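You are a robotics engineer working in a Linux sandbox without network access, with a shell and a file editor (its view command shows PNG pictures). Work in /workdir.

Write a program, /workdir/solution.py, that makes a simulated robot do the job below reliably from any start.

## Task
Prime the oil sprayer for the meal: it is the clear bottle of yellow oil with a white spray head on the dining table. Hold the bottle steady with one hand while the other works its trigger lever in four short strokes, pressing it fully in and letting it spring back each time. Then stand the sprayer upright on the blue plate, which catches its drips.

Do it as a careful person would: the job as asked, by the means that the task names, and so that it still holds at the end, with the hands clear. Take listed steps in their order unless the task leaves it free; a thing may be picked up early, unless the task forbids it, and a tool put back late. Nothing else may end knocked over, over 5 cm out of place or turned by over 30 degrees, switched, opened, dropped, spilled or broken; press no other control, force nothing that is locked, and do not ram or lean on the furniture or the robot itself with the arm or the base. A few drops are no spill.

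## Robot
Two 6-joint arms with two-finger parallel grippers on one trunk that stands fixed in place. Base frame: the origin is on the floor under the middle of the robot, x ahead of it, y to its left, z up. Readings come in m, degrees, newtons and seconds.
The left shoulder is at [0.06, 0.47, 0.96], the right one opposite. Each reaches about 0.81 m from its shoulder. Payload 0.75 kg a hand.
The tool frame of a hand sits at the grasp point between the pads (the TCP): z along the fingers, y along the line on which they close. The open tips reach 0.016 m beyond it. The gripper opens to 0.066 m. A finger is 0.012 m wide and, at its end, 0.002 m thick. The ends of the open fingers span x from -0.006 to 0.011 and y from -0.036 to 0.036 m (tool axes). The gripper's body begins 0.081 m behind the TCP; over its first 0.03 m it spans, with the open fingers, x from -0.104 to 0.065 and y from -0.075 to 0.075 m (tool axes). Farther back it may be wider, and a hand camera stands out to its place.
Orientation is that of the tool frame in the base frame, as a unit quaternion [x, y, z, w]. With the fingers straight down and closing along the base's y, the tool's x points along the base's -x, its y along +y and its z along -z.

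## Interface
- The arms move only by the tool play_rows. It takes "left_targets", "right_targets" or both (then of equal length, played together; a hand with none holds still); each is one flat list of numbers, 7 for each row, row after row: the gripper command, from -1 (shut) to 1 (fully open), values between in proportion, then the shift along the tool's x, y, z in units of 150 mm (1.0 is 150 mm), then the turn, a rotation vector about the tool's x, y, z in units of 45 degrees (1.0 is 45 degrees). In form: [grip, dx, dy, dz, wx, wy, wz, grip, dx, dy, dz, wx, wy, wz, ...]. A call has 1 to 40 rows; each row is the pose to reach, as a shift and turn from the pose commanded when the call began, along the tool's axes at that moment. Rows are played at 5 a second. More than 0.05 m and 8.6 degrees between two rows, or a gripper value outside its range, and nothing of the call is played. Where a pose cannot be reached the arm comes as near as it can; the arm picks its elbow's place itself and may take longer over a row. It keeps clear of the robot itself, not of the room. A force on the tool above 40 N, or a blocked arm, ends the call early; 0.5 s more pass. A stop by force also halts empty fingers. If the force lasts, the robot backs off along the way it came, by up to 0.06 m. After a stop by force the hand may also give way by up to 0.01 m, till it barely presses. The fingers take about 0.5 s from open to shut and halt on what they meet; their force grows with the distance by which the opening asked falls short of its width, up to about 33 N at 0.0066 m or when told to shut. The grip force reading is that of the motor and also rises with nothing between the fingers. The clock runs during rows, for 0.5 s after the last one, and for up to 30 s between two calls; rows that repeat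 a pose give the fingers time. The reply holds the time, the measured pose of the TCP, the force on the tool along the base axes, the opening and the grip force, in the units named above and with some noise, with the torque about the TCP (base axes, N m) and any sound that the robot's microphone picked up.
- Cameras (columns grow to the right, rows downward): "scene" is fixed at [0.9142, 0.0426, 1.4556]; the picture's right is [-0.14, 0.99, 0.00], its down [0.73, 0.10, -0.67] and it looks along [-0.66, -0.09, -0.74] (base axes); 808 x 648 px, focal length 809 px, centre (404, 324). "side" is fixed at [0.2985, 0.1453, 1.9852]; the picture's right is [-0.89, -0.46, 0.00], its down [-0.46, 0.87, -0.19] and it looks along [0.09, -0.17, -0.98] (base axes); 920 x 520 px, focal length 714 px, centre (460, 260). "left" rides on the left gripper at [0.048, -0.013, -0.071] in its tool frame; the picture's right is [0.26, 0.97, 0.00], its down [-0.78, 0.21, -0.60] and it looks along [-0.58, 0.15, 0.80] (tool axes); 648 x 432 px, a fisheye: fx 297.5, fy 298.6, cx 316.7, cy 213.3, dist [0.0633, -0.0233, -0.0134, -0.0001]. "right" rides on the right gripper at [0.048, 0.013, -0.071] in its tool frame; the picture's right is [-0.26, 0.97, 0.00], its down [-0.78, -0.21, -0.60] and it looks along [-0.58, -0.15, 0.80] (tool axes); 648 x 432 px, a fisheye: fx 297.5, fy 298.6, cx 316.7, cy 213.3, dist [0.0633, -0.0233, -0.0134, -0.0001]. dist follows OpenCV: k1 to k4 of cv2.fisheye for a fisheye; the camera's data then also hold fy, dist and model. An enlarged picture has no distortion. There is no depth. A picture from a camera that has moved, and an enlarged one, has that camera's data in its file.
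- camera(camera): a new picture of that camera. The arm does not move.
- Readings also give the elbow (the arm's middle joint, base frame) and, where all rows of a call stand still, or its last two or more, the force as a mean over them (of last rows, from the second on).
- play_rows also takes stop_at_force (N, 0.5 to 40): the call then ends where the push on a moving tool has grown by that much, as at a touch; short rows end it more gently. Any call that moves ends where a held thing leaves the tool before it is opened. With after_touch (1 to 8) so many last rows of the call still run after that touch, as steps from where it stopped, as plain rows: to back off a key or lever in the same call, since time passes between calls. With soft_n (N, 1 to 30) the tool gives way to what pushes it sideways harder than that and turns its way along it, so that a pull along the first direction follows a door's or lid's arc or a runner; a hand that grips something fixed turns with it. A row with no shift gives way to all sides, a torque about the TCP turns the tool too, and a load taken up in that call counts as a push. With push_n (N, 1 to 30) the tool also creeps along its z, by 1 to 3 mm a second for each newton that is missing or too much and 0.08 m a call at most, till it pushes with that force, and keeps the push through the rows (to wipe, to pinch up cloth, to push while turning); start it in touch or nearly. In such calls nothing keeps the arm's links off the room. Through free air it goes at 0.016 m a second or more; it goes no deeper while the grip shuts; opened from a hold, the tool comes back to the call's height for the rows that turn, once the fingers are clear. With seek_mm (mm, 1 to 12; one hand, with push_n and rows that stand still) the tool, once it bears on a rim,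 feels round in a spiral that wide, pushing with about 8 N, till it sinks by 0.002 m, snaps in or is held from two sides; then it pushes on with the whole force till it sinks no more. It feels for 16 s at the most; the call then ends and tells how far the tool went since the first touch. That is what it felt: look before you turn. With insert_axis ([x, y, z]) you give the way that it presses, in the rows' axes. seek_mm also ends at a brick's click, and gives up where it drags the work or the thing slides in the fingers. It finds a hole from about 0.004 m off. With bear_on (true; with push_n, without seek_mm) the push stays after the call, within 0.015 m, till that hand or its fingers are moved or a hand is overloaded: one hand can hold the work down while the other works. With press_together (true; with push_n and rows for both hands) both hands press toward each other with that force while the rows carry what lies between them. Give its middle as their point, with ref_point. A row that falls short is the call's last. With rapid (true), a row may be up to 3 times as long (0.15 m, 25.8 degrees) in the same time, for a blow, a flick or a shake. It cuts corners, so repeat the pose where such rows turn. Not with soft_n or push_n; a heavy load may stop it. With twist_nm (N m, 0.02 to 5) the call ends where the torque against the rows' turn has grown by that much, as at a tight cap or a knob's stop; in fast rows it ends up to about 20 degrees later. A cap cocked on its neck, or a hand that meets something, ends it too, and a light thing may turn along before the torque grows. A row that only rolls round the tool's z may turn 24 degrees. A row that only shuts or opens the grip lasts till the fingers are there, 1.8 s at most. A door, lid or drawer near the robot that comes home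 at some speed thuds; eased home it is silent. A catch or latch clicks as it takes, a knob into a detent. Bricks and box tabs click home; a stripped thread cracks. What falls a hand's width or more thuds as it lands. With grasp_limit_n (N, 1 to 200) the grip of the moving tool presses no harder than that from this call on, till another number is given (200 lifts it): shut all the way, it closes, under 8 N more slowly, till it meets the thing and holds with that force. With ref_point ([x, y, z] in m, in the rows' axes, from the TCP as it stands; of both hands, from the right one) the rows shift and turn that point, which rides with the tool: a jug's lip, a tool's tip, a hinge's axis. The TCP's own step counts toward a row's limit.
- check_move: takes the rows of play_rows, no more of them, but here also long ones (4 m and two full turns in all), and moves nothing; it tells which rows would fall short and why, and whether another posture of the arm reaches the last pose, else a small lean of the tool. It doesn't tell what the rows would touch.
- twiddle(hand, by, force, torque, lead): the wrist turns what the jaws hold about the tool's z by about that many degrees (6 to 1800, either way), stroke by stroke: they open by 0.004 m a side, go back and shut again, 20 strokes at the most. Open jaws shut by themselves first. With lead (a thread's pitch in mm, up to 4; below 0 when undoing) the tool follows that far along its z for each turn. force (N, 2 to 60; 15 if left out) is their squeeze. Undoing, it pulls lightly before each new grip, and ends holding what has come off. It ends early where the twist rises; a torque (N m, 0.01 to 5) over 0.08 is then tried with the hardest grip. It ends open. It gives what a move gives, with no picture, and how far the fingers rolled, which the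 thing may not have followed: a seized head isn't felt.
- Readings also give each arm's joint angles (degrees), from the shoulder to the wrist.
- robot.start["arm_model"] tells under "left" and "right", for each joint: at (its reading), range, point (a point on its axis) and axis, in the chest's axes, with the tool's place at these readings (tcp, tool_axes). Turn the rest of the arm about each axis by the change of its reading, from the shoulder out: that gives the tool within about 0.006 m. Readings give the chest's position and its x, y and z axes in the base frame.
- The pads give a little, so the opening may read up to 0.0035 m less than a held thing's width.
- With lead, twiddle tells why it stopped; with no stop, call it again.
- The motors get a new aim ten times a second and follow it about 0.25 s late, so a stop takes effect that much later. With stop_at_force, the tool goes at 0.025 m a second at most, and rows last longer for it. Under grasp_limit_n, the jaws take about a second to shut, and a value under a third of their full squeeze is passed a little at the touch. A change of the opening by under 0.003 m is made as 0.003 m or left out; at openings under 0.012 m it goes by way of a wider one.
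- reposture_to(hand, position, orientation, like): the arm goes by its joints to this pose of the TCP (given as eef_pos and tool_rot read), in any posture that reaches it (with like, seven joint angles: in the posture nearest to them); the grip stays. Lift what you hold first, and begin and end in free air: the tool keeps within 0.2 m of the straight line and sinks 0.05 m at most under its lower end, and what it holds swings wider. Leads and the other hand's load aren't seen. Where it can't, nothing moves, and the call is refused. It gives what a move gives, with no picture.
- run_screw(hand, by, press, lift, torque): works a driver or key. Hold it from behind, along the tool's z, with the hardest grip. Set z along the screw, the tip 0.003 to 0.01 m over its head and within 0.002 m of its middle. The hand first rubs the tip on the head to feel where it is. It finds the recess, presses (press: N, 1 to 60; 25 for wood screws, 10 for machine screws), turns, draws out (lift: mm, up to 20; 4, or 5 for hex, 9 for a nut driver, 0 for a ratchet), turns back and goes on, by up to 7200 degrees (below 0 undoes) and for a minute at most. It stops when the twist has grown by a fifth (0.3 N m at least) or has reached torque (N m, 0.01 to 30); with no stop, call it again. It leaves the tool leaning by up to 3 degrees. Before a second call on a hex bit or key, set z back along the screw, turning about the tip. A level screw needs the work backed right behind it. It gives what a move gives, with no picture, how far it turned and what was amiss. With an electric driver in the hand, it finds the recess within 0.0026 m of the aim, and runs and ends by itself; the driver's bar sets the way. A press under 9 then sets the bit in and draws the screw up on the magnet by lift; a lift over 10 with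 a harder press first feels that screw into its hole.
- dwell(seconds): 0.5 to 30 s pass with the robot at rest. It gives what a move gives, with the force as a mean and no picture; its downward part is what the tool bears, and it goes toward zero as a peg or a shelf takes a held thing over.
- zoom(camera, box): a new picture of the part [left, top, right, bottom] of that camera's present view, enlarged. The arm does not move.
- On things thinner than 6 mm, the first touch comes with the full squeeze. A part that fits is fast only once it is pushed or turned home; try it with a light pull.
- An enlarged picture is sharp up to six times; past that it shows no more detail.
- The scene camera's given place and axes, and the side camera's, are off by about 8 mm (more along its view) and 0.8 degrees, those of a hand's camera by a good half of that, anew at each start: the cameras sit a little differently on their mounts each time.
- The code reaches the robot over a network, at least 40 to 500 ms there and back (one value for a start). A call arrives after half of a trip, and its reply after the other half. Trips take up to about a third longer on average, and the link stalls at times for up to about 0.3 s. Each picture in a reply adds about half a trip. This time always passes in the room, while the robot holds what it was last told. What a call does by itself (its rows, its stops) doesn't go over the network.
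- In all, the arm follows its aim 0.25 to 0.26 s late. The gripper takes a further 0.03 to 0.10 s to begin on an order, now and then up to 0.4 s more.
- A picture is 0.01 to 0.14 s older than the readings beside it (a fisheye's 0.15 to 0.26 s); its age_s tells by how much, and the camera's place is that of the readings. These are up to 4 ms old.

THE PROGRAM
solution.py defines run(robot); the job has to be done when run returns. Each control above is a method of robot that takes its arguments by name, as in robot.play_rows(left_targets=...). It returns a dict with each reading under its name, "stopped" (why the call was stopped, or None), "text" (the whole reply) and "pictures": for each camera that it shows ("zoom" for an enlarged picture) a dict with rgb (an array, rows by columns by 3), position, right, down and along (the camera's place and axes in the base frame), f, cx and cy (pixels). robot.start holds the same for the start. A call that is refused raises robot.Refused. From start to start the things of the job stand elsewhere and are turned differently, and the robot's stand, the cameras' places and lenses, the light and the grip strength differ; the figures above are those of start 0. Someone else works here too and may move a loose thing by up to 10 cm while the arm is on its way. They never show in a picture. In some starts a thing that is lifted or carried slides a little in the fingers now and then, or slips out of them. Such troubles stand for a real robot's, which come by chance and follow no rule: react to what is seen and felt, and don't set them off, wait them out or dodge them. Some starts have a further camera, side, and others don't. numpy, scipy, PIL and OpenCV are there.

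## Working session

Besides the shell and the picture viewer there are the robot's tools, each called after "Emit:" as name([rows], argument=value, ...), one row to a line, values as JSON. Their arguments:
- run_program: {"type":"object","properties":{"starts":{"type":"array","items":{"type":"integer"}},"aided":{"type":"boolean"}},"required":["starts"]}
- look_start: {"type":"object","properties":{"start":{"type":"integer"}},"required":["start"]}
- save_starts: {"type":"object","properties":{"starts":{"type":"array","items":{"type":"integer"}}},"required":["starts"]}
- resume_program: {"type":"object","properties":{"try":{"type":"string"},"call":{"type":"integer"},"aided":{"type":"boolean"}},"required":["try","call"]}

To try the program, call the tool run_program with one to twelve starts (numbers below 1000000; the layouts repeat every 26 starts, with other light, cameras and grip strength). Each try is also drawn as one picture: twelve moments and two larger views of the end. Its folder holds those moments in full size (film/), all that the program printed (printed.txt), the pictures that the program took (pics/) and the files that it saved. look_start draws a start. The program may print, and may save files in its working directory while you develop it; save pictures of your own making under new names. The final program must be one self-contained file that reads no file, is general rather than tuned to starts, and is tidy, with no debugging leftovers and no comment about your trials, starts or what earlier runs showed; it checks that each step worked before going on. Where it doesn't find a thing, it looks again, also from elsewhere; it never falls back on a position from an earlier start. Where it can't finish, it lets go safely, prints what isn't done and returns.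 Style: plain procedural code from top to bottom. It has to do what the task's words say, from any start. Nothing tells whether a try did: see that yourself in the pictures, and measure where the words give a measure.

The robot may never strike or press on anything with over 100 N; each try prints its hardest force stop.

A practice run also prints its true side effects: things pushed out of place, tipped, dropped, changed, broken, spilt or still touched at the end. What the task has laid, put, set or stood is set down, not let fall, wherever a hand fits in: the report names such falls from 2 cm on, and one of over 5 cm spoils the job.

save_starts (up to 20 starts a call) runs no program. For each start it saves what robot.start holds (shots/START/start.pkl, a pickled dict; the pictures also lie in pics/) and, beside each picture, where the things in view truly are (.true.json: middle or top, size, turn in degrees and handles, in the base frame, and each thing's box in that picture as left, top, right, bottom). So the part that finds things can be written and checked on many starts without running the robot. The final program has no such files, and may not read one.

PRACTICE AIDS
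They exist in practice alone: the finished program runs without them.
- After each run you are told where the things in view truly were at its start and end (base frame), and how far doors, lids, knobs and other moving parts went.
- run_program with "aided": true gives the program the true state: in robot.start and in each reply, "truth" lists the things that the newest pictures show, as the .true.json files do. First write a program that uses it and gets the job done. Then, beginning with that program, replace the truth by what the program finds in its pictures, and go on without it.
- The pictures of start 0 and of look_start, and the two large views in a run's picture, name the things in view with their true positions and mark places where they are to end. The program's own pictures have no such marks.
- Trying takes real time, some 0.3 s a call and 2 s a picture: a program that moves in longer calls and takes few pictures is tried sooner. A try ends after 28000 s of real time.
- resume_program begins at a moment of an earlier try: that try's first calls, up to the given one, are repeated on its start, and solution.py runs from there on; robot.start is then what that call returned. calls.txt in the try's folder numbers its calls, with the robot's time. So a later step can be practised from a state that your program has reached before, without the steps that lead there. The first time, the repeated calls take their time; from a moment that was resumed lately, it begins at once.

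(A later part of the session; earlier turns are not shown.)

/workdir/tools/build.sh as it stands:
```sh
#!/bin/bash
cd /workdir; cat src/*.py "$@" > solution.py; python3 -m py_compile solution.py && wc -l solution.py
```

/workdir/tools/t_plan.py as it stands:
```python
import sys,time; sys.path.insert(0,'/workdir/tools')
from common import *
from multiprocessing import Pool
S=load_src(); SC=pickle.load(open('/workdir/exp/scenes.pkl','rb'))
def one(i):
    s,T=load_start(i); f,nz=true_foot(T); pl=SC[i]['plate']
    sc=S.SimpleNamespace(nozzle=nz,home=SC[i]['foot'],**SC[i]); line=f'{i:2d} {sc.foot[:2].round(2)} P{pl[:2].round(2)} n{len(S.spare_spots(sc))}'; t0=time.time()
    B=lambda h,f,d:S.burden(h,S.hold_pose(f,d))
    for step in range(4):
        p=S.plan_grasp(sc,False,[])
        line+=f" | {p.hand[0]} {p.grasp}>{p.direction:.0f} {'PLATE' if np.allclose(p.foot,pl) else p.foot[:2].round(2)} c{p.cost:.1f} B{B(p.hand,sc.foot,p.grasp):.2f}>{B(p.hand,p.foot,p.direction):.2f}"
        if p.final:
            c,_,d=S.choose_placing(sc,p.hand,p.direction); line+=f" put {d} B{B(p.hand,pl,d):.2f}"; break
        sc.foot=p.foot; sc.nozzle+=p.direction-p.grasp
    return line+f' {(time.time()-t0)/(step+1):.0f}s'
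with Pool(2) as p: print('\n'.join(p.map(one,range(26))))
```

```bash
cd /workdir; sed -n 518,600p src/40_job.py; cat src/00_head.py src/30_plan.py
```

```text
def begin(robot):
    job = SimpleNamespace(robot=robot, readings=robot.start, scene=None, holder=None,
                          strokes=0, tried=[], fruitless=0,
                          grip=dict.fromkeys(SIDE, 1), low=dict.fromkeys(SIDE, False),
                          lead=dict.fromkeys(SIDE, np.zeros(6)), trim=dict.fromkeys(SIDE, np.zeros(6)))
    pictures = robot.start["pictures"]
    job.gains = {camera: colour_gains(pictures[camera]["rgb"]) for camera in ("scene", *SIDE)}
    job.mounts = {hand: calibrate_mount(make_view(pictures[hand], job.gains[hand]), *pose_of(job, hand),
                                        robot.start[hand + "_opening"]) for hand in SIDE}
    return job


def handle_sprayer(job):
    """Take the sprayer and finish the job with it, or else bring it where it stands handier for the next grasp."""
    plan = plan_grasp(job.scene, job.strokes == STROKES, job.tried)
    job.tried.append((plan.hand, plan.grasp, job.scene.foot))
    job.fruitless += 1
    grasp(job, plan.hand, plan.grasp)
    job.fruitless = 0
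    draw_in(job)
    if not plan.final:
        bring(job, lambda: (0, plan.foot, plan.direction), 0.02)
        return
    if job.strokes < STROKES:
        skew = held_skew(job)
        if abs(abs(skew) - 90) > GREATEST_SKEW:
            raise Trouble("the trigger does not point to the side of the holding hand")
        bring(job, lambda: choose_station(job.scene, plan.hand, skew), 0.025)
        prime(job)
    bring_over_plate(job)


def run(robot):
    job = begin(robot)
    for attempt in range(ATTEMPTS + 1):
        placed = False
        try:
            let_go(job)
            scene = survey(job) or survey(job)
            placed = scene is not None and np.linalg.norm(scene.foot - scene.plate) < 0.035
            if placed and job.strokes == STROKES:
                print("The sprayer is primed and stands on the blue plate.")
                return
            if not scene or attempt >= ATTEMPTS - 1 or job.fruitless == FRUITLESS_GRASPS:
                break
            job.scene = scene
            handle_sprayer(job)
        except (Trouble, robot.Refused) as trouble:
            print(f"Starting again: {trouble}")
    if job.strokes < STROKES:
        print(f"Not done: {STROKES - job.strokes} of the {STROKES} strokes are missing.")
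    if not placed:
        print("Not done: the sprayer is not seen standing on the blue plate.")
from contextlib import suppress
from types import SimpleNamespace

import cv2
import numpy as np
from scipy.ndimage import gaussian_filter1d, map_coordinates, maximum_filter1d
from scipy.spatial.transform import Rotation

UP = np.array([0.0, 0.0, 1.0])
TABLE = 0.75
PLATE_RADIUS = 0.105
PLATE_RIM = 0.02
PLATE_FLOOR = 0.005
OBSTACLE_RADIUS = 0.04
OIL_RADIUS, OIL_HEIGHTS = 0.0277, (0.005, 0.095)
NECK_RADIUS, NECK_HEIGHTS = 0.0224, (0.136, 0.171)
HEAD_RADIUS, HEAD_HEIGHTS = 0.0233, (0.176, 0.24)
MIDDLE = np.array([0.0, 0.0, 0.09])
PIVOT = np.array([0.0311, 0.0, 0.22])
TRIGGER_RADIUS = 0.0046
TRIGGER_LENGTH = 0.055
TRIGGER_SLANT = 19.7
TRIGGER_STOP = 19.9
TRIGGER_IN = 18.4
TRIGGER_OUT = 10.0
WEAK_MERIT, FAIR_MERIT, GOOD_MERIT, SURE_MERIT = 1.45, 1.7, 1.9, 2.1
NOZZLE_ANGLES = np.arange(-180, 180, 4)
FINGER = np.array([[-0.0223, 0.0056, -0.04], [-0.0018, 0.0, 0.0178], [0.0079, 0.0, 0.0178],
                   [0.0079, 0.0027, 0.0178], [0.0162, 0.0191, -0.022]])

SIDE = {"left": 1, "right": -1}
OTHER = {"left": "right", "right": "left"}
SHOULDER = {hand: np.array([0.06, 0.47 * side, 0.96]) for hand, side in SIDE.items()}
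MIRROR = {"left": np.array([-1, 1, 1, -1, 1, -1]), "right": np.ones(6)}
UPPER_ARM = np.array([0.06, 0.0, 0.3])
FOREARM = 0.3
HAND = 0.2
SAG = np.array([0.0, -1.3, -0.55, 0.0, 0.0, 0.0])
SLACK = np.array([0.15, 1.05, 0.5, 0.0, 0.0, 0.0])
SLACK_GAIN = 10
GIVE = np.array([0.38, 0.32, 0.3, 0.45, 0.45, 3.0])
WEIGHT = 3.5
ROW_UNITS = np.repeat([0.15, np.radians(45)], 3)

PLATFORM_FRONT = 0.18
GRASP_HEIGHT = 0.112
GRASP_PITCH = 15
WAY_BACK = 0.09
LOOK_PITCH = 30
LOOK_DISTANCE = 0.14
PRESS_POINT = np.array([0.05, 0.0, 0.176])
PRESS_OVERLAP = 0.009
UNBRACED = np.array([0.0, 1.3, 0.63, 0.0, 0.0, 0.0])
LIGHTEST_PUSH = 8
HARDEST_PUSH = 30
PRESS_ROLL = 6
PRESS_PITCH = 8
FINGER_WEDGE = -7.4
EASY_STRETCH, LONGEST_STRETCH = 0.55, 0.58
HOVER = 0.038
LEG = 0.05
DIRECTIONS = np.arange(-150, 151, 5)
REGRASP_COST = 2.5
SNAG_COST = 1.5
EASY_LIFT, HARDEST_LIFT, EASY_LOWERING = 2.06, 2.13, 2.26
CLEARANCE = 0.17
LOOKOUTS = [(40, -18, 87, -3, 93, 10), (29, -3, 70, 3, 108, -30), (13, 13, 49, 10, 113, -63)]
HELD_OPENING = 0.058
GLASS_GRIPS, NECK_GRIPS = (0.08, 0.154), (0.144, 0.185)
GREATEST_SKEW = 16
READY_GAP = 0.036
STROKES = 4
ATTEMPTS = 30
FRUITLESS_GRASPS = 8


class Trouble(Exception):
    """A step did not go as planned."""




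# ---------------------------------------------------------------- planning

def hold_pose(foot, direction, standoff=0.0):
    """The tool pose for a grasp round the glass from the side, or for a place short of it."""
    return foot + GRASP_HEIGHT * UP - standoff * heading(direction), aim(direction, GRASP_PITCH)


def backed_off(pose, rise):
    """The pose from which a hand takes its first look, before it goes in to a working pose."""
    direction = azimuth(pose[1][:, 2])
    return pose[0] + rise * UP - LOOK_DISTANCE * heading(direction), aim(direction, LOOK_PITCH)


def trigger_tip(sprayer):
    return sprayer["foot"] + sprayer["axes"] @ PRESS_POINT


def press_pose(sprayer, skew, standoff=0.0):
    """The tool pose that has the side of the fingers ready before the trigger, or a place short of it.

    skew is the angle from the holding hand's direction to the nozzle. Whatever it is, the two hands face
    each other, so that the push goes straight onto a holding finger and does not tip the bottle between the pads.
    """
    side = np.sign(skew)
    axes = sprayer["axes"] @ turn("z", 90 * side - skew)
    return (trigger_tip(sprayer) + axes @ [READY_GAP, side * (PRESS_OVERLAP - standoff), 0],
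            axes @ turn("y", PRESS_ROLL) @ aim(side * (90 + FINGER_WEDGE), PRESS_PITCH))


def viewing_pose(hand, sprayer, skew, standoff=0.115):
    """The press pose, moved back and aside so that the hand's camera has the sprayer between the open fingers."""
    place, attitude = press_pose(sprayer, skew, standoff)
    aside = 0.08 * np.sign(skew) - 0.016 * SIDE[hand]
    return place + aside * attitude[:, 1] - 0.02 * UP, attitude


def strain(hand, pose):
    """A cost that grows as an arm nears its limits or a straight wrist, and is infinite beyond them."""
    stretch = stretch_of(hand, pose)
    _, shoulder, _, twist, bend, _ = inverse(hand, *pose)
    excess = np.array([1 - (LONGEST_STRETCH - stretch) / 0.07, (0.3 - stretch) / 0.1, (shoulder - 50) / 13,
                       (abs(twist) - 115) / 35, (-bend - 70) / 30, (bend + 24) / 8])
    return np.inf if excess.max() > 1 else (np.maximum(excess, 0) ** 2).sum()


def hold_cost(scene, hand, foot, direction, standoff=0.0, easy=EASY_LIFT):
    """The cost of holding the bottle at a spot, with room for the hand to come and go by standoff."""
    trail = foot - np.arange(0.04, 0.13 + standoff, 0.02)[:, None] * heading(direction)
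    room = np.linalg.norm((scene.obstacles[:, None] - trail)[..., :2], axis=2).min(initial=1) - OBSTACLE_RADIUS
    if room < 0.03 or trail[-1, 0] < PLATFORM_FRONT + 0.02:
        return np.inf
    pose = hold_pose(foot, direction)
    return max(strain(hand, pose), strain(hand, backed_off(pose, 0.02)) if standoff else 0) \
        + 2 * (max(0.08 - room, 0) / 0.04) ** 2 + (max(burden(hand, pose) - easy, 0) / 0.05) ** 2


def grasp_costs(scene, hand, foot, easy=EASY_LIFT):
    return np.array([hold_cost(scene, hand, foot, direction, 0.1, easy) for direction in DIRECTIONS])


def way_clear(scene, hand, start, end):
    """Whether the held bottle can go straight from one (foot, direction) to another."""
    return all(np.isfinite(hold_cost(scene, hand, start[0] + part * (end[0] - start[0]),
                                     start[1] + part * (end[1] - start[1])))
               for part in np.linspace(0.15, 0.85, 6))


def leverage(foot, direction):
    """The longer of the lever arms that a push in a direction has about the arms' base joints."""
    return max(abs(np.cross(foot - shoulder, heading(direction))[2]) for shoulder in SHOULDER.values())


def spare_spots(scene):
    """Where the bottle can stand beside the plate: on bare table, or on the way to where it was found."""
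    way = (scene.home - scene.plate) * [1, 1, 0]
    spots = [*scene.room, *(scene.plate + away * unit(way) for away in np.arange(0.015, np.linalg.norm(way) + 0.02, 0.03))]
    return [spot for spot in spots if np.linalg.norm(spot - scene.plate) > PLATE_RADIUS + 0.055]


def choose_station(scene, hand, skew):
    """The cheapest (cost, foot, direction) at which one hand holds the bottle for the other to press.

    skew is the angle from the holding hand's direction to the nozzle.
    """
    stations = []
    for foot in (scene.plate, scene.plate + 0.02 * heading(azimuth(SHOULDER[hand] - scene.plate)), *spare_spots(scene)):
        for direction in -SIDE[hand] * np.arange(50, 131, 2.5):
            sprayer = upright(foot + HOVER * UP, direction + skew)
            poses = press_pose(sprayer, skew), backed_off(viewing_pose(OTHER[hand], sprayer, skew, 0), -0.01)
            cost = hold_cost(scene, hand, foot, direction, easy=HARDEST_LIFT) + 5 * np.linalg.norm(foot - scene.plate) \
                + (max(leverage(foot, direction + 90) - 0.44, 0) / 0.04) ** 2 \
                + max(strain(OTHER[hand], pose) for pose in poses)
            stations.append((cost, foot, direction))
    return min(stations, key=lambda station: station[0])


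def choose_placing(scene, hand, direction):
    """The cheapest (cost, foot, direction) with which a hand that points in a direction stands the bottle on the plate."""
    costs = grasp_costs(scene, hand, scene.plate, EASY_LOWERING) + np.abs(DIRECTIONS - direction) / 100
    return costs.min(), scene.plate, DIRECTIONS[costs.argmin()]


def plan_grasp(scene, primed, tried):
    """The next grasp: the one that finishes the job or, failing that, one that stands the bottle handier.

    To be primed, the bottle has to be held with its trigger to one side of the hand.
    What remains to be done is costed for each spot (first axis) and each way the nozzle may point (second axis).
    A grasp costs more if it has the trigger over a finger, and more each time that it has been tried at this spot.
    """
    nozzles, nozzle = np.arange(0, 360, 5), round(scene.nozzle / 5) % 72
    skews = (nozzles[:, None] - DIRECTIONS) // 5 % 72
    snags = SNAG_COST * (np.abs(np.abs(wrap(nozzles[skews])) - 130) < 23)
    spots = [scene.foot, *spare_spots(scene)]
    costs = {hand: np.array([grasp_costs(scene, hand, spot) for spot in spots]) for hand in SIDE}
    for hand, direction, foot in tried:
        costs[hand][0] += 0.7 * (np.abs(DIRECTIONS - direction) < 12) * (np.linalg.norm(foot - scene.foot) < 0.04)
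    remaining = np.full((len(spots), len(nozzles)), np.inf)
    options = []
    for hand in SIDE:
        placing = choose_placing(scene, hand, -90 * SIDE[hand])
        for skew in (90, -90):
            cost, foot, direction = (0, *placing[1:]) if primed else choose_station(scene, hand, skew)
            askew = wrap(nozzles[skews] - skew) * (not primed)
            total = cost + placing[0] + costs[hand][:, None] + snags \
                + np.where(np.abs(askew) > 7, np.inf, (askew / 8) ** 2)
            remaining = np.minimum(remaining, total.min(2))
            options += [(value, hand, grasp, foot, direction, True) for grasp, value in zip(DIRECTIONS, total[0, nozzle])]
    for _ in range(3):
        onward = REGRASP_COST + maximum_filter1d(remaining, 3, mode="wrap")
        leaving = {hand: costs[hand][:, None] + onward[:, (nozzles[:, None] + DIRECTIONS) // 5 % 72] for hand in SIDE}
        for hand in SIDE:
            remaining = np.minimum(remaining, (costs[hand][:, None] + snags + leaving[hand].min((0, 2))[skews]).min(2))
    for hand in SIDE:
        for spot, ending in zip(spots, leaving[hand]):
            total = (costs[hand][0] + snags[nozzle])[:, None] + ending[skews[nozzle]] \
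                + np.abs(DIRECTIONS - DIRECTIONS[:, None]) / 200 + np.linalg.norm(spot - scene.foot)
            options += [(total[i, k], hand, DIRECTIONS[i], spot, DIRECTIONS[k], False) for i, k in np.argwhere(total < np.inf)]
    for cost, hand, grasp, foot, direction, final in sorted(options, key=lambda option: option[0]):
        if cost < np.inf and way_clear(scene, hand, (scene.foot, grasp), (foot, direction)):
            return SimpleNamespace(hand=hand, grasp=grasp, foot=foot, direction=direction, final=final, cost=cost)
    raise Trouble("no hand can take the sprayer where it stands")
```

```bash
cd /workdir; cat src/20_motion.py; cat dev/log.py dev/slide.py
```

```text
# ---------------------------------------------------------------- the arms

def aim(direction, pitch):
    """Tool axes for fingers that point along an azimuth, pitch degrees below level, camera underneath."""
    return turn("z", direction) @ turn("y", 90 + pitch)


def forward(hand, joints):
    """Tool pose for the angles of base, shoulder, elbow and the three wrist joints."""
    base, shoulder, elbow, twist, bend, roll = joints
    upper = turn("z", base) @ turn("y", shoulder)
    fore = upper @ turn("y", elbow)
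    tool = fore @ turn("ZYZ", [twist, bend, roll])
    return SHOULDER[hand] + upper @ UPPER_ARM + FOREARM * fore[:, 2] + HAND * tool[:, 2], tool


def inverse(hand, tcp, tool):
    """Joint angles for a tool pose, with the elbow up and the wrist bent upward, as work at the table needs."""
    wrist = tcp - HAND * tool[:, 2] - SHOULDER[hand]
    stretch, upper = np.linalg.norm(wrist), np.linalg.norm(UPPER_ARM)
    slope = np.degrees(np.arccos(wrist[2] / stretch))

    def corner(near, far):
        return np.degrees(np.arccos(np.clip((near ** 2 + stretch ** 2 - far ** 2) / (2 * near * stretch), -1, 1)))

    shoulder = slope - corner(upper, FOREARM) - np.degrees(np.arcsin(UPPER_ARM[0] / upper))
    fore = slope + corner(FOREARM, upper)
    rest = (turn("z", azimuth(wrist)) @ turn("y", fore)).T @ tool
    return np.array([azimuth(wrist), shoulder, fore - shoulder, azimuth(-rest[:, 2]),
                     -np.degrees(np.arccos(np.clip(rest[2, 2], -1, 1))), azimuth(rest[2] * [1, -1, 0])])


def stretch_of(hand, pose):
    return np.linalg.norm(pose[0] - HAND * pose[1][:, 2] - SHOULDER[hand])


def raised(hand, pose):
    """Joint angles that have the wrist as at a pose, but high above everything on the table, with the elbow bent."""
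    joints, place = inverse(hand, *pose), pose[0] + CLEARANCE * UP
    place -= max(stretch_of(hand, (place, pose[1])) - EASY_STRETCH, 0) * heading(joints[0])
    return np.append(inverse(hand, place, pose[1])[:3], joints[3:])


def burden(hand, pose):
    """A measure of the weight on the shoulder. Not far above HARDEST_LIFT, it can hold the bottle but not raise it."""
    tcp, wrist = (np.linalg.norm((pose[0] - back * pose[1][:, 2] - SHOULDER[hand])[:2]) for back in (0, HAND))
    return (turn("y", inverse(hand, *pose)[1]) @ UPPER_ARM)[0] + wrist + 2 * tcp


def call(job, name, **arguments):
    reply = getattr(job.robot, name)(**arguments)
    if "left_eef_pos" in reply:
        job.readings = reply
    return reply


def pose_of(job, hand):
    return (np.array(job.readings[hand + "_eef_pos"]),
            Rotation.from_quat(job.readings[hand + "_tool_rot"]).as_matrix())


def joints_of(job, hand):
    return inverse(hand, *pose_of(job, hand))


def rotation_vector(matrix):
    return Rotation.from_matrix(matrix).as_rotvec()


def pose_error(job, hand, goal):
    """The shift and the turn (rotation vector) that would take a hand to a goal pose."""
    tcp, tool = pose_of(job, hand)
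    return np.array([goal[0] - tcp, rotation_vector(goal[1] @ tool.T)])


def push_lead(hand, joints, force, offset=(0, 0, 0)):
    """How far each joint must be led, in degrees, for the tool to exert a force at an offset along its axes."""
    places = [tcp + tool @ offset for tcp, tool in
              (forward(hand, joints + np.degrees(step)) for step in 1e-4 * np.eye(7, 6))]
    return GIVE * ((places[:6] - places[6]) @ force) / 1e-4


def sag(job, hand, joints):
    """The lead with which an arm stays at these joint angles under its own weight and its load."""
    return SAG + job.trim[hand] + push_lead(hand, joints, WEIGHT * UP * (hand == job.holder))


def travel(job, hand, joints, halvings=2):
    """Swing an arm through free air to the given joint angles, in shorter legs if one is refused."""
    lead = SAG + np.clip(SLACK_GAIN * (joints - joints_of(job, hand)), -SLACK, SLACK)
    tcp, tool = forward(hand, joints + lead)
    try:
        reply = call(job, "reposture_to", hand=hand, position=tcp.tolist(),
                     orientation=Rotation.from_matrix(tool).as_quat().tolist(),
                     like=np.insert(joints * MIRROR[hand], 2, 0).tolist())
    except job.robot.Refused as refusal:
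        if not halvings:
            raise Trouble(f"the {hand} arm finds no way: {refusal}") from refusal
        halfway = (np.delete(job.readings[hand + "_joint angles"], 2) * MIRROR[hand] + joints) / 2
        for leg in (halfway, joints):
            travel(job, hand, leg, halvings - 1)
        return
    job.lead[hand], job.trim[hand] = lead, np.zeros(6)
    if reply["stopped"]:
        raise Trouble(f"the {hand} arm was stopped on its way: {reply['stopped']}")


def descend(job, hand, pose):
    """Take a hand from up high to a pose near the table, coming down from straight above."""
    travel(job, hand, raised(hand, pose))
    job.low[hand] = True
    travel(job, hand, inverse(hand, *pose))


def play(job, aims, **options):
    """Take arms through lists of joint aims, the first of which is the one that they have now."""
    targets = {}
    for hand, (start, *rest) in aims.items():
        origin, axes = forward(hand, start)
        poses = (forward(hand, joints) for joints in rest)
        steps = [np.append((tcp - origin) @ axes, rotation_vector(axes.T @ tool)) for tcp, tool in poses]
        targets[hand + "_targets"] = np.insert(steps / ROW_UNITS, 0, job.grip[hand], 1).ravel().tolist()
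    stopped = call(job, "play_rows", **targets, **options)["stopped"]
    for hand in aims:
        joints = joints_of(job, hand)
        balance = sag(job, hand, joints)
        job.lead[hand] = balance + np.clip(aims[hand][-1] - joints - balance, -SLACK, SLACK) * (not stopped)
    return stopped


def drive(job, hand, goal, speed, **options):
    """Play one straight move and return why it was stopped, if it was.

    Friction leaves every joint some slack: each is led by that much the way it has to go, and let go at the end.
    """
    (tcp, tool), (shift, twist) = pose_of(job, hand), pose_error(job, hand, goal)
    rows = int(np.clip(np.ceil(5 * (np.linalg.norm(shift) + 0.3 * np.linalg.norm(twist)) / speed), 2, 36))
    joints = joints_of(job, hand)
    aims = [joints + job.lead[hand]]
    slack = job.lead[hand] - sag(job, hand, joints)
    for phase in np.linspace(0, 1, rows + 1)[1:]:
        part = phase - 0.1 * np.sin(2 * np.pi * phase)
        before, joints = joints, inverse(hand, tcp + part * shift, spin(part * twist) @ tool)
        slack = np.clip(slack + SLACK_GAIN * (joints - before), -SLACK, SLACK)
        aims.append(joints + sag(job, hand, joints) + slack)
    return play(job, {hand: aims + [aims[-1]] * 3 + [aims[-1] - slack]}, **options)


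def settle(job, hand):
    """Aim an arm at where it is, so that it presses on nothing and its joints have no slack taken up."""
    try:
        travel(job, hand, joints_of(job, hand), 0)
    except Trouble:
        drive(job, hand, pose_of(job, hand), 0.02)


def overburdened(job, hand):
    return hand == job.holder and burden(hand, pose_of(job, hand)) > HARDEST_LIFT


def spare_shoulder(job, hand, goal):
    """The goal, turned about the upright if that saves an overburdened shoulder from having to rise."""
    base, shoulder = joints_of(job, hand)[:2]
    outward = np.sign(wrap(azimuth(goal[1][:, 2]) - base))
    for angle in np.arange(0, 45, 0.5) * overburdened(job, hand):
        eased = goal[0], turn("z", outward * angle) @ goal[1]
        if inverse(hand, *eased)[1] > shoulder:
            return eased
    return goal


def move(job, hand, goal, speed, tolerance):
    """Move in a straight line and correct until the readings show the hand at its goal, or its load slipping.

    What shoulder and elbow fall short by is put down to gravity and kept as a trim for the moves that follow.
    """
    opening = job.readings[hand + "_opening"]
    for _ in range(5):
        goal = spare_shoulder(job, hand, goal)
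        if np.linalg.norm(pose_error(job, hand, goal) * [[1], [0.1]], axis=1).max() < tolerance:
            return
        stopped = drive(job, hand, goal, speed)
        if stopped:
            raise Trouble(f"a move of the {hand} hand was stopped: {stopped}")
        if hand == job.holder and abs(job.readings[hand + "_opening"] - opening) > 0.004:
            return
        shortfall = (inverse(hand, *goal) - joints_of(job, hand)) * (SAG != 0)
        job.trim[hand] = np.clip(job.trim[hand] + 0.6 * shortfall, -1.5, 1.5)
    if np.linalg.norm(pose_error(job, hand, goal)[0]) > tolerance + 0.006:
        raise Trouble(f"the {hand} hand does not get to its goal")


def set_grip(job, hand, grip):
    job.grip[hand] = grip
    call(job, "play_rows", **{hand + "_targets": [grip, 0, 0, 0, 0, 0, 0] * 4})


# ======== dev logging
import pickle, time as _time, traceback
np.set_printoptions(suppress=True,linewidth=200)
LOG=open('log.txt','w'); DATA=[]; TRUTH={}; STACK=[]
_print=print
def log(*a): LOG.write('  '*len(STACK)+' '.join(map(str,a))+'\n'); LOG.flush()
def print(*a): log('PRINT',*a); _print(*a)
def tr():
    o=TRUTH.get('oil sprayer')
    if not o: return ''
    a=np.radians(o['yaw']); return f"[true ({o['centre'][0]+0.004*np.cos(a):.3f},{o['centre'][1]+0.004*np.sin(a):.3f},{o['foot_top_z'][0]:.3f}) nz {wrap(o['yaw']+180):.0f} tilt {o.get('tilt')} trig {TRUTH.get('oil sprayer trigger',{}).get('now')}]"
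_call=call; NCALL=[0]
def call(job,name,**k):
    r=_call(job,name,**k); NCALL[0]+=1
    TRUTH.update({t['name']:t for t in r.get('truth',[])})
    if r.get('stopped'): log('STOPPED',name,r['stopped'],'|',r.get('text','')[:300])
    if name=='camera':
        pic=dict(r['pictures'][k['camera']]); cv2.imwrite(f'd{len(DATA):03d}.png',pic.pop('rgb')[:,:,::-1],[cv2.IMWRITE_PNG_COMPRESSION,1]); log(f'pic {len(DATA)}',k['camera']) if 0 else None
        DATA.append(dict(n=NCALL[0],tag='/'.join(STACK),cam=k['camera'],pic=pic,readings={a:b for a,b in job.readings.items() if a not in('pictures','arm_model')},truth=dict(TRUTH),held=getattr(job,'held',None),holder=getattr(job,'holder',None),gains=job.gains,mounts=job.mounts))
    else:
        t=r.get('text','')
        for l in t.split('\n'):
            if 'out of reach' in l: log('REACH',l)
        if 'sound' in t.lower() or 'microphone' in t.lower(): log('SOUND',[l for l in t.split('\n') if 'sound' in l.lower() or 'microphone' in l.lower()])
    return r
def _wrap(name,after=None):
    f=globals()[name]
    def g(*a,**k):
        log(f'>{name} #{NCALL[0]}',*[np.round(x,3) if isinstance(x,(np.ndarray,float)) else x for x in a if isinstance(x,(str,int,float,np.ndarray,np.integer))]); STACK.append(name)
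        try: r=f(*a,**k)
        except Trouble as e: raise
        finally: STACK.pop()
        if after: log(f'<{name}',after(r,*a))
        return r
    globals()[name]=g
def _after(name,after):
    f=globals()[name]
    def g(*a,**k):
        r=f(*a,**k); log(name,after(r,*a,**k)); return r
    globals()[name]=g
def ps(p): return f'[{len(DATA)-1}] None' if p is None else f"[{len(DATA)-1}] foot {np.round(p['foot'],4)} lean {np.round(np.degrees(p['axes'][:2,2]),1)} nz {azimuth(p['axes'][:,0]):.1f} q {([round(float(v),2) for v in p.get('quality',{}).values()])}"
def hs(job,h): return f"{h[0]} {np.round(job.readings[h+'_eef_pos'],3)} F{np.round(job.readings[h+'_force']).astype(int)} o{job.readings[h+'_opening']}"
def inh(job): 
    a=job.held['axes']; return f"grip point in tool {np.round((job.held['foot']+GRASP_HEIGHT*a[:,2])*1e3,1)} axis {np.round(np.degrees(a[:,2]),1)} nozzle {np.degrees(np.arctan2(a[1,0],a[2,0])):.1f}"
_after('drive',lambda r,job,h,g,*a,**k:f"{hs(job,h)} err {np.round(-pose_error(job,h,g)[0]*1e3,1)} {np.round(-np.degrees(pose_error(job,h,g)[1]),1)} t{job.readings['t']} {tr()}")
_after('travel',lambda r,job,h,g,*a:f"{hs(job,h)} err {np.round(-pose_error(job,h,forward(h,g))[0]*1e3,1)} q{job.readings[h+'_joint angles']} t{job.readings['t']}")
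_after('set_grip',lambda r,job,h,g:f"{hs(job,h)} {tr()}")
_after('search_sprayer',lambda r,*a:ps(r))
_fit=fit_sprayer
def fit_sprayer(*a):
    r=_fit(*a); DATA[-1].setdefault('fits',[]).append(dict(start=a[1],args=a[2:],result=r))
    if 'survey' not in STACK and 'check_place' not in STACK and ('prime' not in STACK or 'approach_trigger' in STACK or merit(r)<2.1): log('fit',ps(r))
    return r
_after('search_plate',lambda r,*a:f"{None if r is None else np.round(r,3)} 0.99 true {TRUTH.get('side plate',{}).get('centre')}")
_after('plan_grasp',lambda r,*a:str(r).replace('np.float64','').replace('np.int64',''))
_after('trigger_angle',lambda r,job:f"{r} {inh(job)} {tr()} [{len(DATA)-1}] push {job.push:.1f} F {[np.round(np.linalg.norm(job.readings[h+'_force'])) .item() for h in SIDE]} o{job.readings[job.holder+'_opening']} ")
_mh=measure_hold
def measure_hold(job):
    r=_mh(job)
    if 'prime' not in STACK: log('hold',inh(job),f"z{held_foot(job)[2]:.3f}",tr())
    return r
_dr=drive; JOINTS=[]
def drive(job,h,g,*a,**k):
    q0=joints_of(job,h); trim=job.trim[h].copy(); r=_dr(job,h,g,*a,**k)
    JOINTS.append(dict(hand=h,q0=q0,goal=inverse(h,*g),q=joints_of(job,h),trim=trim,holder=job.holder==h,tag='/'.join(STACK)))
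    return r

_wrap('survey',lambda s,job:'None' if not s else f"foot {np.round(s.foot,3)} nz {s.nozzle} plate {np.round(s.plate,3)} obst {len(s.obstacles)} {tr()}")
_wrap('grasp',lambda r,job,*a:f"{inh(job)} shift {np.round(job.shift,3)} {tr()}")
_wrap('approach_trigger',lambda r,*a:np.round(r[0],4))
for n in ('carry','prime','set_down','straighten','withdraw','stroke','release','unhook'): _wrap(n)
_run=run
def run(robot):
    TRUTH.update({t['name']:t for t in robot.start.get('truth',[])}); t0=_time.process_time()
    try: _run(robot)
    except Exception as e: log(traceback.format_exc()); _print('EXC',repr(e)[:200])
    log('END calls',NCALL[0],'cpu',round(_time.process_time()-t0,1),tr())
    pickle.dump(DATA,open('data.pkl','wb')); pickle.dump(JOINTS,open('joints.pkl','wb'))
_wrap('draw_in')
_wrap('check_place',lambda r,job:f"{r:.3f} believed {np.round((held_foot(job)-job.scene.plate)[:2]*1e3)} {tr()} plate {TRUTH.get('side plate',{}).get('centre')}")
_after('sight_held',lambda r,job:[(np.round(a,2),np.round(b[:2]*1e3)) for a,b in r])
_ss=spare_shoulder
def spare_shoulder(job,h,g):
    r=_ss(job,h,g)
    if overburdened(job,h): log('burden',round(burden(h,pose_of(job,h)),3),'eased',round(wrap(azimuth(r[1][:,2])-azimuth(g[1][:,2])),1),'shoulder',joints_of(job,h)[1].round(1),'->',inverse(h,*r)[1].round(1))
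    return r
_after('has_moved',lambda r,job:r)
_after('sight_trigger',lambda r,*a:ps(r))
_wrap('rise',lambda r,*a:tr())

# ======== dev: forced slides
def run(robot):
    TRUTH.update({t['name']:t for t in robot.start.get('truth',[])})
    job = begin(robot)
    try:
        for skew, rise in ((135,0.032),(122,0.036),(142,0.04),(128,0.03),(115,0.033)):
            job.scene = survey(job)
            best=min(((c+abs(abs(wrap(job.scene.nozzle-d))-skew)/2,h,d) for h in SIDE for d,c in zip(DIRECTIONS,grasp_costs(job.scene,h,job.scene.foot))))
            log('TEST',skew,rise,best,wrap(job.scene.nozzle-best[2]))
            hand=best[1]
            try:
                grasp(job,hand,best[2])
                call(job,'play_rows',**{hand+'_targets':[-1,0,0,0,0,0,0]*5},grasp_limit_n=1+rise*0)
                tcp,tool=pose_of(job,hand)
                drive(job,hand,(tcp+rise*UP,tool),0.04)
                call(job,'play_rows',**{hand+'_targets':[-1,0,0,0,0,0,0]*5},grasp_limit_n=200)
                measure_hold(job)
            except Trouble as e: log('TROUBLE',e)
            let_go(job)
            log('AFTER',tr())
    except Exception as e: log(traceback.format_exc()); _print('EXC',repr(e)[:200])
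    pickle.dump(DATA,open('data.pkl','wb'))
```

```bash
cd /workdir; export OMP_NUM_THREADS=1 OPENBLAS_NUM_THREADS=1; time python tools/t_plan.py | tee /tmp/plan_new.txt
```

```text
 0 [ 0.5  -0.11] P[0.52 0.08] n30 | r 55>80 [ 0.5 -0.1] c3.7 B1.75>1.84 put 60 B2.24 3s
 1 [ 0.35 -0.21] P[0.55 0.03] n32 | r 130>-25 [ 0.4  -0.12] c8.9 B1.44>1.69 | r 110>75 [ 0.43 -0.1 ] c1.8 B1.66>1.63 put 60 B2.19 3s
 2 [ 0.61 -0.21] P[0.54 0.04] n37 | r -20>92 [0.52 0.02] c5.5 B1.99>2.20 put 65 B2.18 3s
 3 [ 0.64 -0.18] P[0.5  0.07] n43 | r 0>78 [ 0.47 -0.1 ] c3.2 B2.03>1.74 put 70 B2.18 4s
 4 [ 0.55 -0.13] P[0.52 0.06] n14 | r 30>82 [ 0.5  -0.11] c6.1 B1.83>1.83 put 60 B2.21 1s
 5 [ 0.64 -0.17] P[0.52 0.12] n36 | r 0>65 [ 0.49 -0.05] c10.0 B2.06>1.87 | l -55>-95 [ 0.49 -0.05] c6.9 B2.11>2.21 put -95 B1.92 3s
 6 [ 0.54 -0.04] P[0.49 0.12] n29 | r 75>82 [ 0.46 -0.05] c3.6 B2.05>1.85 put 65 B2.29 3s
 7 [ 0.56 -0.11] P[0.51 0.09] n33 | r -15>90 [ 0.49 -0.16] c6.2 B2.02>1.74 | r -25>80 [ 0.49 -0.09] c2.9 B1.77>1.83 put 65 B2.25 3s
 8 [ 0.61 -0.13] P[0.51 0.12] n36 | r 45>82 [ 0.49 -0.06] c4.6 B1.99>1.90 put 65 B2.32 3s
 9 [ 0.45 -0.06] P[0.47 0.11] n44 | r 85>30 [ 0.45 -0.05] c4.5 B1.82>1.77 | l -35>-78 PLATE c1.7 B2.05>1.72 put -80 B1.73 4s
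10 [ 0.54 -0.19] P[ 0.48 -0.02] n52 | r -45>88 PLATE c2.5 B1.93>1.98 put 85 B1.97 5s
11 [ 0.51 -0.17] P[0.46 0.06] n33 | r 0>-15 [ 0.46 -0.16] c3.6 B1.72>1.67 | r 85>98 [0.45 0.05] c0.9 B1.64>2.10 put 85 B2.12 3s
12 [ 0.59 -0.17] P[0.51 0.06] n34 | r -15>15 [ 0.59 -0.17] c7.2 B1.98>1.88 | r -15>95 [0.5  0.04] c4.5 B1.98>2.20 put 65 B2.18 3s
13 [ 0.54 -0.02] P[0.51 0.25] n46 | r 35>35 [ 0.51 -0.  ] c4.8 B2.03>2.01 | l -30>-80 [0.48 0.07] c1.8 B2.03>1.85 put -80 B1.65 4s
14 [ 0.61 -0.17] P[0.48 0.03] n50 | r 30>92 [0.47 0.01] c1.0 B1.91>2.04 put 85 B2.08 4s
15 [ 0.54 -0.17] P[0.56 0.08] n34 | r -20>85 [ 0.54 -0.17] c12.3 B1.87>1.88 | r -20>82 [ 0.51 -0.09] c9.3 B1.87>1.90 put 60 B2.35 3s
16 [ 0.33 -0.17] P[ 0.51 -0.07] n53 | r 120>55 [ 0.58 -0.27] c5.1 B1.42>1.76 | r 0>80 PLATE c1.5 B1.72>1.91 put 80 B1.91 5s
17 [ 0.54 -0.14] P[0.53 0.09] n3 | r 85>-20 [ 0.54 -0.14] c8.8 B1.89>1.91 | r 85>85 [ 0.53 -0.08] c5.8 B1.89>2.00 put 60 B2.28 0s
18 [ 0.45 -0.11] P[0.46 0.17] n27 | r 5>5 [0.45 0.  ] c4.3 B1.68>1.99 | l -5>-90 [0.45 0.  ] c1.7 B1.98>1.96 put -90 B1.65 3s
19 [ 0.32 -0.17] P[ 0.54 -0.03] n39 | r 125>115 [ 0.41 -0.2 ] c5.9 B1.44>1.58 | r -35>85 [ 0.52 -0.04] c1.6 B1.56>2.04 put 80 B2.09 3s
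20 [ 0.35 -0.13] P[ 0.54 -0.02] n44 | l -55>-65 [0.61 0.13] c4.8 B2.08>2.07 | l -5>-105 [ 0.39 -0.09] c1.8 B2.05>2.12 put -70 B2.16 4s
21 [ 0.67 -0.13] P[ 0.5  -0.01] n40 | r 15>-5 [ 0.58 -0.16] c11.2 B2.20>1.93 | r 60>88 [ 0.49 -0.02] c0.8 B1.91>2.00 put 85 B2.06 4s
22 [ 0.53 -0.06] P[0.49 0.22] n39 | r -5>90 [ 0.49 -0.  ] c4.9 B2.02>2.07 | l -80>-88 [0.49 0.02] c1.8 B2.03>2.01 put -85 B1.66 3s
23 [ 0.3  -0.19] P[0.52 0.02] n42 | r 135>105 [ 0.39 -0.08] c5.5 B1.39>1.70 | l -50>-102 [ 0.39 -0.08] c1.5 B1.99>2.08 put -85 B2.06 4s
24 [ 0.52 -0.14] P[0.51 0.07] n32 | r -5>80 [ 0.48 -0.11] c3.9 B1.80>1.78 put 65 B2.19 3s
25 [ 0.52 -0.05] P[0.51 0.13] n29 | r 60>82 [ 0.48 -0.05] c6.1 B1.94>1.91 put 65 B2.34 3s
real	1m12.209s
user	2m16.393s
sys	0m0.243s
```

```bash
cd /workdir; export OMP_NUM_THREADS=1 OPENBLAS_NUM_THREADS=1; sed 's/^S=load_src(); /S=load_src(); S.SNAG_COST=0; /' tools/t_plan.py > /tmp/t_plan0.py; cat tools/common.py | head -30; python /tmp/t_plan0.py > /tmp/plan_0.txt; diff <(sed 's/ [0-9]*s$//' /tmp/plan_0.txt) <(sed 's/ [0-9]*s$//' /tmp/plan_new.txt); tools/build.sh dev/log.py dev/slide.py
```

```text
import pickle,json,numpy as np,cv2,glob,os
def load_start(i):
    s=pickle.load(open(f'/workdir/shots/{i}/start.pkl','rb')); t={}
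    for c in s['pictures']:
        for th in json.load(open(f'/workdir/shots/{i}/pics/000_{c}.true.json'))['things']: t[th['name']]=th
    return s,t
def load_pic(path):
    p=json.load(open(path[:-4]+'.json')); p={k:(np.array(v) if isinstance(v,list) else v) for k,v in p.items()}
    p['rgb']=cv2.imread(path)[:,:,::-1].copy(); return p
def proj(p,X):
    d=np.asarray(X,float)-p['position']; x,y,z=d@p['right'],d@p['down'],d@p['along']
    if p.get('model')=='fisheye':
        r=np.hypot(x,y)+1e-12; t=np.arctan2(r,z); k=p['dist']; td=t*(1+k[0]*t**2+k[1]*t**4+k[2]*t**6+k[3]*t**8)
        return np.stack([p['cx']+p['f']*td*x/r,p['cy']+p['fy']*td*y/r],-1)
    z=np.maximum(z,1e-3)
    return np.stack([p['cx']+p['f']*x/z,p['cy']+p.get('fy',p['f'])*y/z],-1)
def montage(ims,cols,path):
    h,w=ims[0].shape[:2]; ims=[cv2.resize(i,(w,h)) if i.shape[:2]!=(h,w) else i for i in ims]
    while len(ims)%cols: ims.append(np.zeros_like(ims[0]))
    cv2.imwrite(path,np.vstack([np.hstack(ims[r:r+cols]) for r in range(0,len(ims),cols)]))
def wire(im,pic,O,taz,R=np.eye(3),col=(0,0,255),s=1):
    a=np.radians(taz); n=np.array([np.cos(a),np.sin(a),0]); m=np.array([-n[1],n[0],0]); th=np.linspace(0,2*np.pi,60)
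    def dr(P): cv2.polylines(im,[np.round(((proj(pic,O+P@R.T)+0.5)*s-0.5)*8).astype(np.int32)],False,col,1,cv2.LINE_AA,3)
    for r,z in ((0.027,0.006),(0.027,0.095),(0.0225,0.135),(0.0235,0.172),(0.0235,0.232)): dr(np.stack([r*np.cos(th),r*np.sin(th),0*th+z],1))
    for seg in ([(0.031,0,0.22),(0.046,0,0.18),(0.051,0,0.166)],[(0,.009,.24),(.038,.009,.24),(.038,-.009,.24),(0,-.009,.24)]): dr(np.array([q[0]*n+q[1]*m+[0,0,q[2]] for q in seg]))
def load_src(*names):
    import types
    m=types.ModuleType('sol'); files=sorted(glob.glob('/workdir/src/*.py'))
    src=''.join(open(f).read() for f in files if not names or any(n in f for n in names)); open('/tmp/_sol.py','w').write(src); exec(compile(src,'/tmp/_sol.py','exec'),m.__dict__); return m
def draw(S,view,pose,names=('oil','head','nozzle','trigger'),s=1,im=None):
2c2
<  1 [ 0.35 -0.21] P[0.55 0.03] n32 | r 130>-25 [ 0.4  -0.12] c7.4 B1.44>1.69 | r 110>75 [ 0.43 -0.1 ] c1.8 B1.66>1.63 put 60 B2.19
---
>  1 [ 0.35 -0.21] P[0.55 0.03] n32 | r 130>-25 [ 0.4  -0.12] c8.9 B1.44>1.69 | r 110>75 [ 0.43 -0.1 ] c1.8 B1.66>1.63 put 60 B2.19
10c10
<  9 [ 0.45 -0.06] P[0.47 0.11] n44 | r 70>15 [ 0.45 -0.05] c4.5 B1.77>1.81 | l -35>-78 PLATE c1.7 B2.05>1.72 put -80 B1.73
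---
>  9 [ 0.45 -0.06] P[0.47 0.11] n44 | r 85>30 [ 0.45 -0.05] c4.5 B1.82>1.77 | l -35>-78 PLATE c1.7 B2.05>1.72 put -80 B1.73
14c14
< 13 [ 0.54 -0.02] P[0.51 0.25] n46 | r 20>20 [ 0.51 -0.  ] c4.4 B2.06>2.04 | l -30>-80 [0.48 0.07] c1.8 B2.03>1.85 put -80 B1.65
---
> 13 [ 0.54 -0.02] P[0.51 0.25] n46 | r 35>35 [ 0.51 -0.  ] c4.8 B2.03>2.01 | l -30>-80 [0.48 0.07] c1.8 B2.03>1.85 put -80 B1.65
22c22
< 21 [ 0.67 -0.13] P[ 0.5  -0.01] n40 | r 35>15 [ 0.58 -0.16] c10.6 B2.19>1.87 | r 60>88 [ 0.49 -0.02] c0.8 B1.91>2.00 put 85 B2.06
---
> 21 [ 0.67 -0.13] P[ 0.5  -0.01] n40 | r 15>-5 [ 0.58 -0.16] c11.2 B2.20>1.93 | r 60>88 [ 0.49 -0.02] c0.8 B1.91>2.00 put 85 B2.06
1624 solution.py
```

Emit:
run_program(starts=[6,13,112,18,17], aided=true)

```text
start 6: the program ran to its end; ended at 335 s after 208 calls; force stops 0; side effects: none; picture: runs/047_start6/film.png
truly, at the start (base frame, m): oil sprayer middle [0.559, -0.042, 0.87], turned -9.0 degrees; oil sprayer trigger middle [0.522, -0.037, 0.943], turned to -0.0 degrees (shut 0.0, open 20.0); side plate middle [0.51, 0.12, 0.761], turned 90.0 degrees; mug middle [0.624, -0.317, 0.798], turned -110.0 degrees
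truly, at the end (base frame, m): oil sprayer middle [0.6, -0.026, 0.87], turned -44.0 degrees; oil sprayer trigger middle [0.572, 0.0, 0.943], turned to -0.0 degrees (shut 0.0, open 20.0); side plate middle [0.51, 0.12, 0.761], turned 90.0 degrees; mug middle [0.624, -0.317, 0.798], turned -110.0 degrees; tea jug middle [0.829, -0.055, 0.807], turned -70.0 degrees
truly, parts that move: oil sprayer trigger turns from 0 (shut) to 20 (open) degrees: -0 at the start, -0 to 0.1 on the way, -0 at the end

start 13: the program ran to its end; ended at 329 s after 169 calls; force stops 0; side effects: oil sprayer tipped; oil sprayer was dropped, not set down; oil sprayer was not pressed home; oil sprayer was let fall 9 cm into its place; picture: runs/047_start13/film.png
truly, at the start (base frame, m): oil sprayer middle [0.514, -0.031, 0.87], turned 62.0 degrees; oil sprayer trigger middle [0.497, -0.064, 0.943], turned to -0.0 degrees (shut 0.0, open 20.0); side plate middle [0.49, 0.236, 0.761], turned -7.0 degrees; mug middle [0.624, -0.167, 0.798], turned -110.0 degrees
truly, at the end (base frame, m): oil sprayer middle [0.617, 0.112, 0.784], turned -15.0 degrees; oil sprayer trigger middle [0.633, 0.183, 0.821], turned to -0.0 degrees (shut 0.0, open 20.0); side plate middle [0.49, 0.236, 0.761], turned -7.0 degrees; mug middle [0.624, -0.167, 0.798], turned -110.0 degrees
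truly, parts that move: oil sprayer trigger turns from 0 (shut) to 20 (open) degrees: -0 at the start, -0 to 0.1 on the way, -0 at the end

start 112: the program ran to its end; ended at 347 s after 201 calls; force stops 0; side effects: none; picture: runs/047_start112/film.png
truly, at the start (base frame, m): oil sprayer middle [0.604, -0.129, 0.87], turned -47.0 degrees; oil sprayer trigger middle [0.579, -0.102, 0.943], turned to -0.0 degrees (shut 0.0, open 20.0); side plate middle [0.51, 0.12, 0.761], turned 90.0 degrees
truly, at the end (base frame, m): oil sprayer middle [0.538, -0.096, 0.87], turned -31.0 degrees; oil sprayer trigger middle [0.506, -0.076, 0.943], turned to -0.0 degrees (shut 0.0, open 20.0); side plate middle [0.51, 0.12, 0.761], turned 90.0 degrees; mug middle [0.624, -0.317, 0.798], turned -110.0 degrees
truly, parts that move: oil sprayer trigger turns from 0 (shut) to 20 (open) degrees: -0 at the start, -0 to -0 on the way, -0 at the end

start 18: the program ran to its end; ended at 326 s after 197 calls; force stops 2, the hardest at 40 N; side effects: oil sprayer tipped; oil sprayer on the floor; oil sprayer was dropped, not set down; oil sprayer was not pressed home; picture: runs/047_start18/film.png
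truly, at the start (base frame, m): oil sprayer middle [0.468, -0.111, 0.87], turned -94.0 degrees; oil sprayer trigger middle [0.471, -0.073, 0.943], turned to -0.0 degrees (shut 0.0, open 20.0); side plate middle [0.48, 0.164, 0.761], turned -179.0 degrees
truly, at the end (base frame, m): oil sprayer middle [0.341, 0.019, 0.693], turned -85.0 degrees; oil sprayer trigger middle [0.353, 0.043, 0.616], turned to -0.0 degrees (shut 0.0, open 20.0); side plate middle [0.48, 0.164, 0.761], turned -179.0 degrees; mug middle [0.624, -0.317, 0.798], turned -110.0 degrees
truly, parts that move: oil sprayer trigger turns from 0 (shut) to 20 (open) degrees: -0 at the start, -0 to -0 on the way, -0 at the end

start 17: the program ran to its end; ended at 352 s after 213 calls; force stops 0; side effects: none; picture: runs/047_start17/film.png
truly, at the start (base frame, m): oil sprayer middle [0.526, -0.168, 0.87], turned 101.0 degrees; oil sprayer trigger middle [0.533, -0.205, 0.943], turned to -0.0 degrees (shut 0.0, open 20.0); side plate middle [0.525, 0.064, 0.761], turned 0.0 degrees
truly, at the end (base frame, m): oil sprayer middle [0.59, -0.192, 0.87], turned 75.0 degrees; oil sprayer trigger middle [0.58, -0.228, 0.943], turned to -0.0 degrees (shut 0.0, open 20.0); side plate middle [0.525, 0.064, 0.761], turned 0.0 degrees; mug middle [0.674, -0.367, 0.798], turned -110.0 degrees
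truly, parts that move: oil sprayer trigger turns from 0 (shut) to 20 (open) degrees: -0 at the start, -0 to 0.9 on the way, -0 at the end
```

```bash
cd /workdir; cat /tmp/f.sh; /tmp/f.sh 047_start13 | cut -c1-260 | tail -70
```

```text
grep -v "^left_\|^right_" runs/$1/log.txt | awk '/^TEST/{print; p=0} /^<grasp/{p=1} /^>survey/{p=0} p' | grep -v "^ *fit\|^>straighten\|^ *travel" | sed 's/ err \[[^]]*\] \[[^]]*\]//; s/grip point in tool//; s/ trig -0.0//' | cut -c1-150bash: /tmp/f.sh: Permission denied
```

```bash
cd /workdir; /tmp/f.sh 047_start18 | cut -c1-260 | tail -70
```

```text
bash: /tmp/f.sh: Permission denied
```

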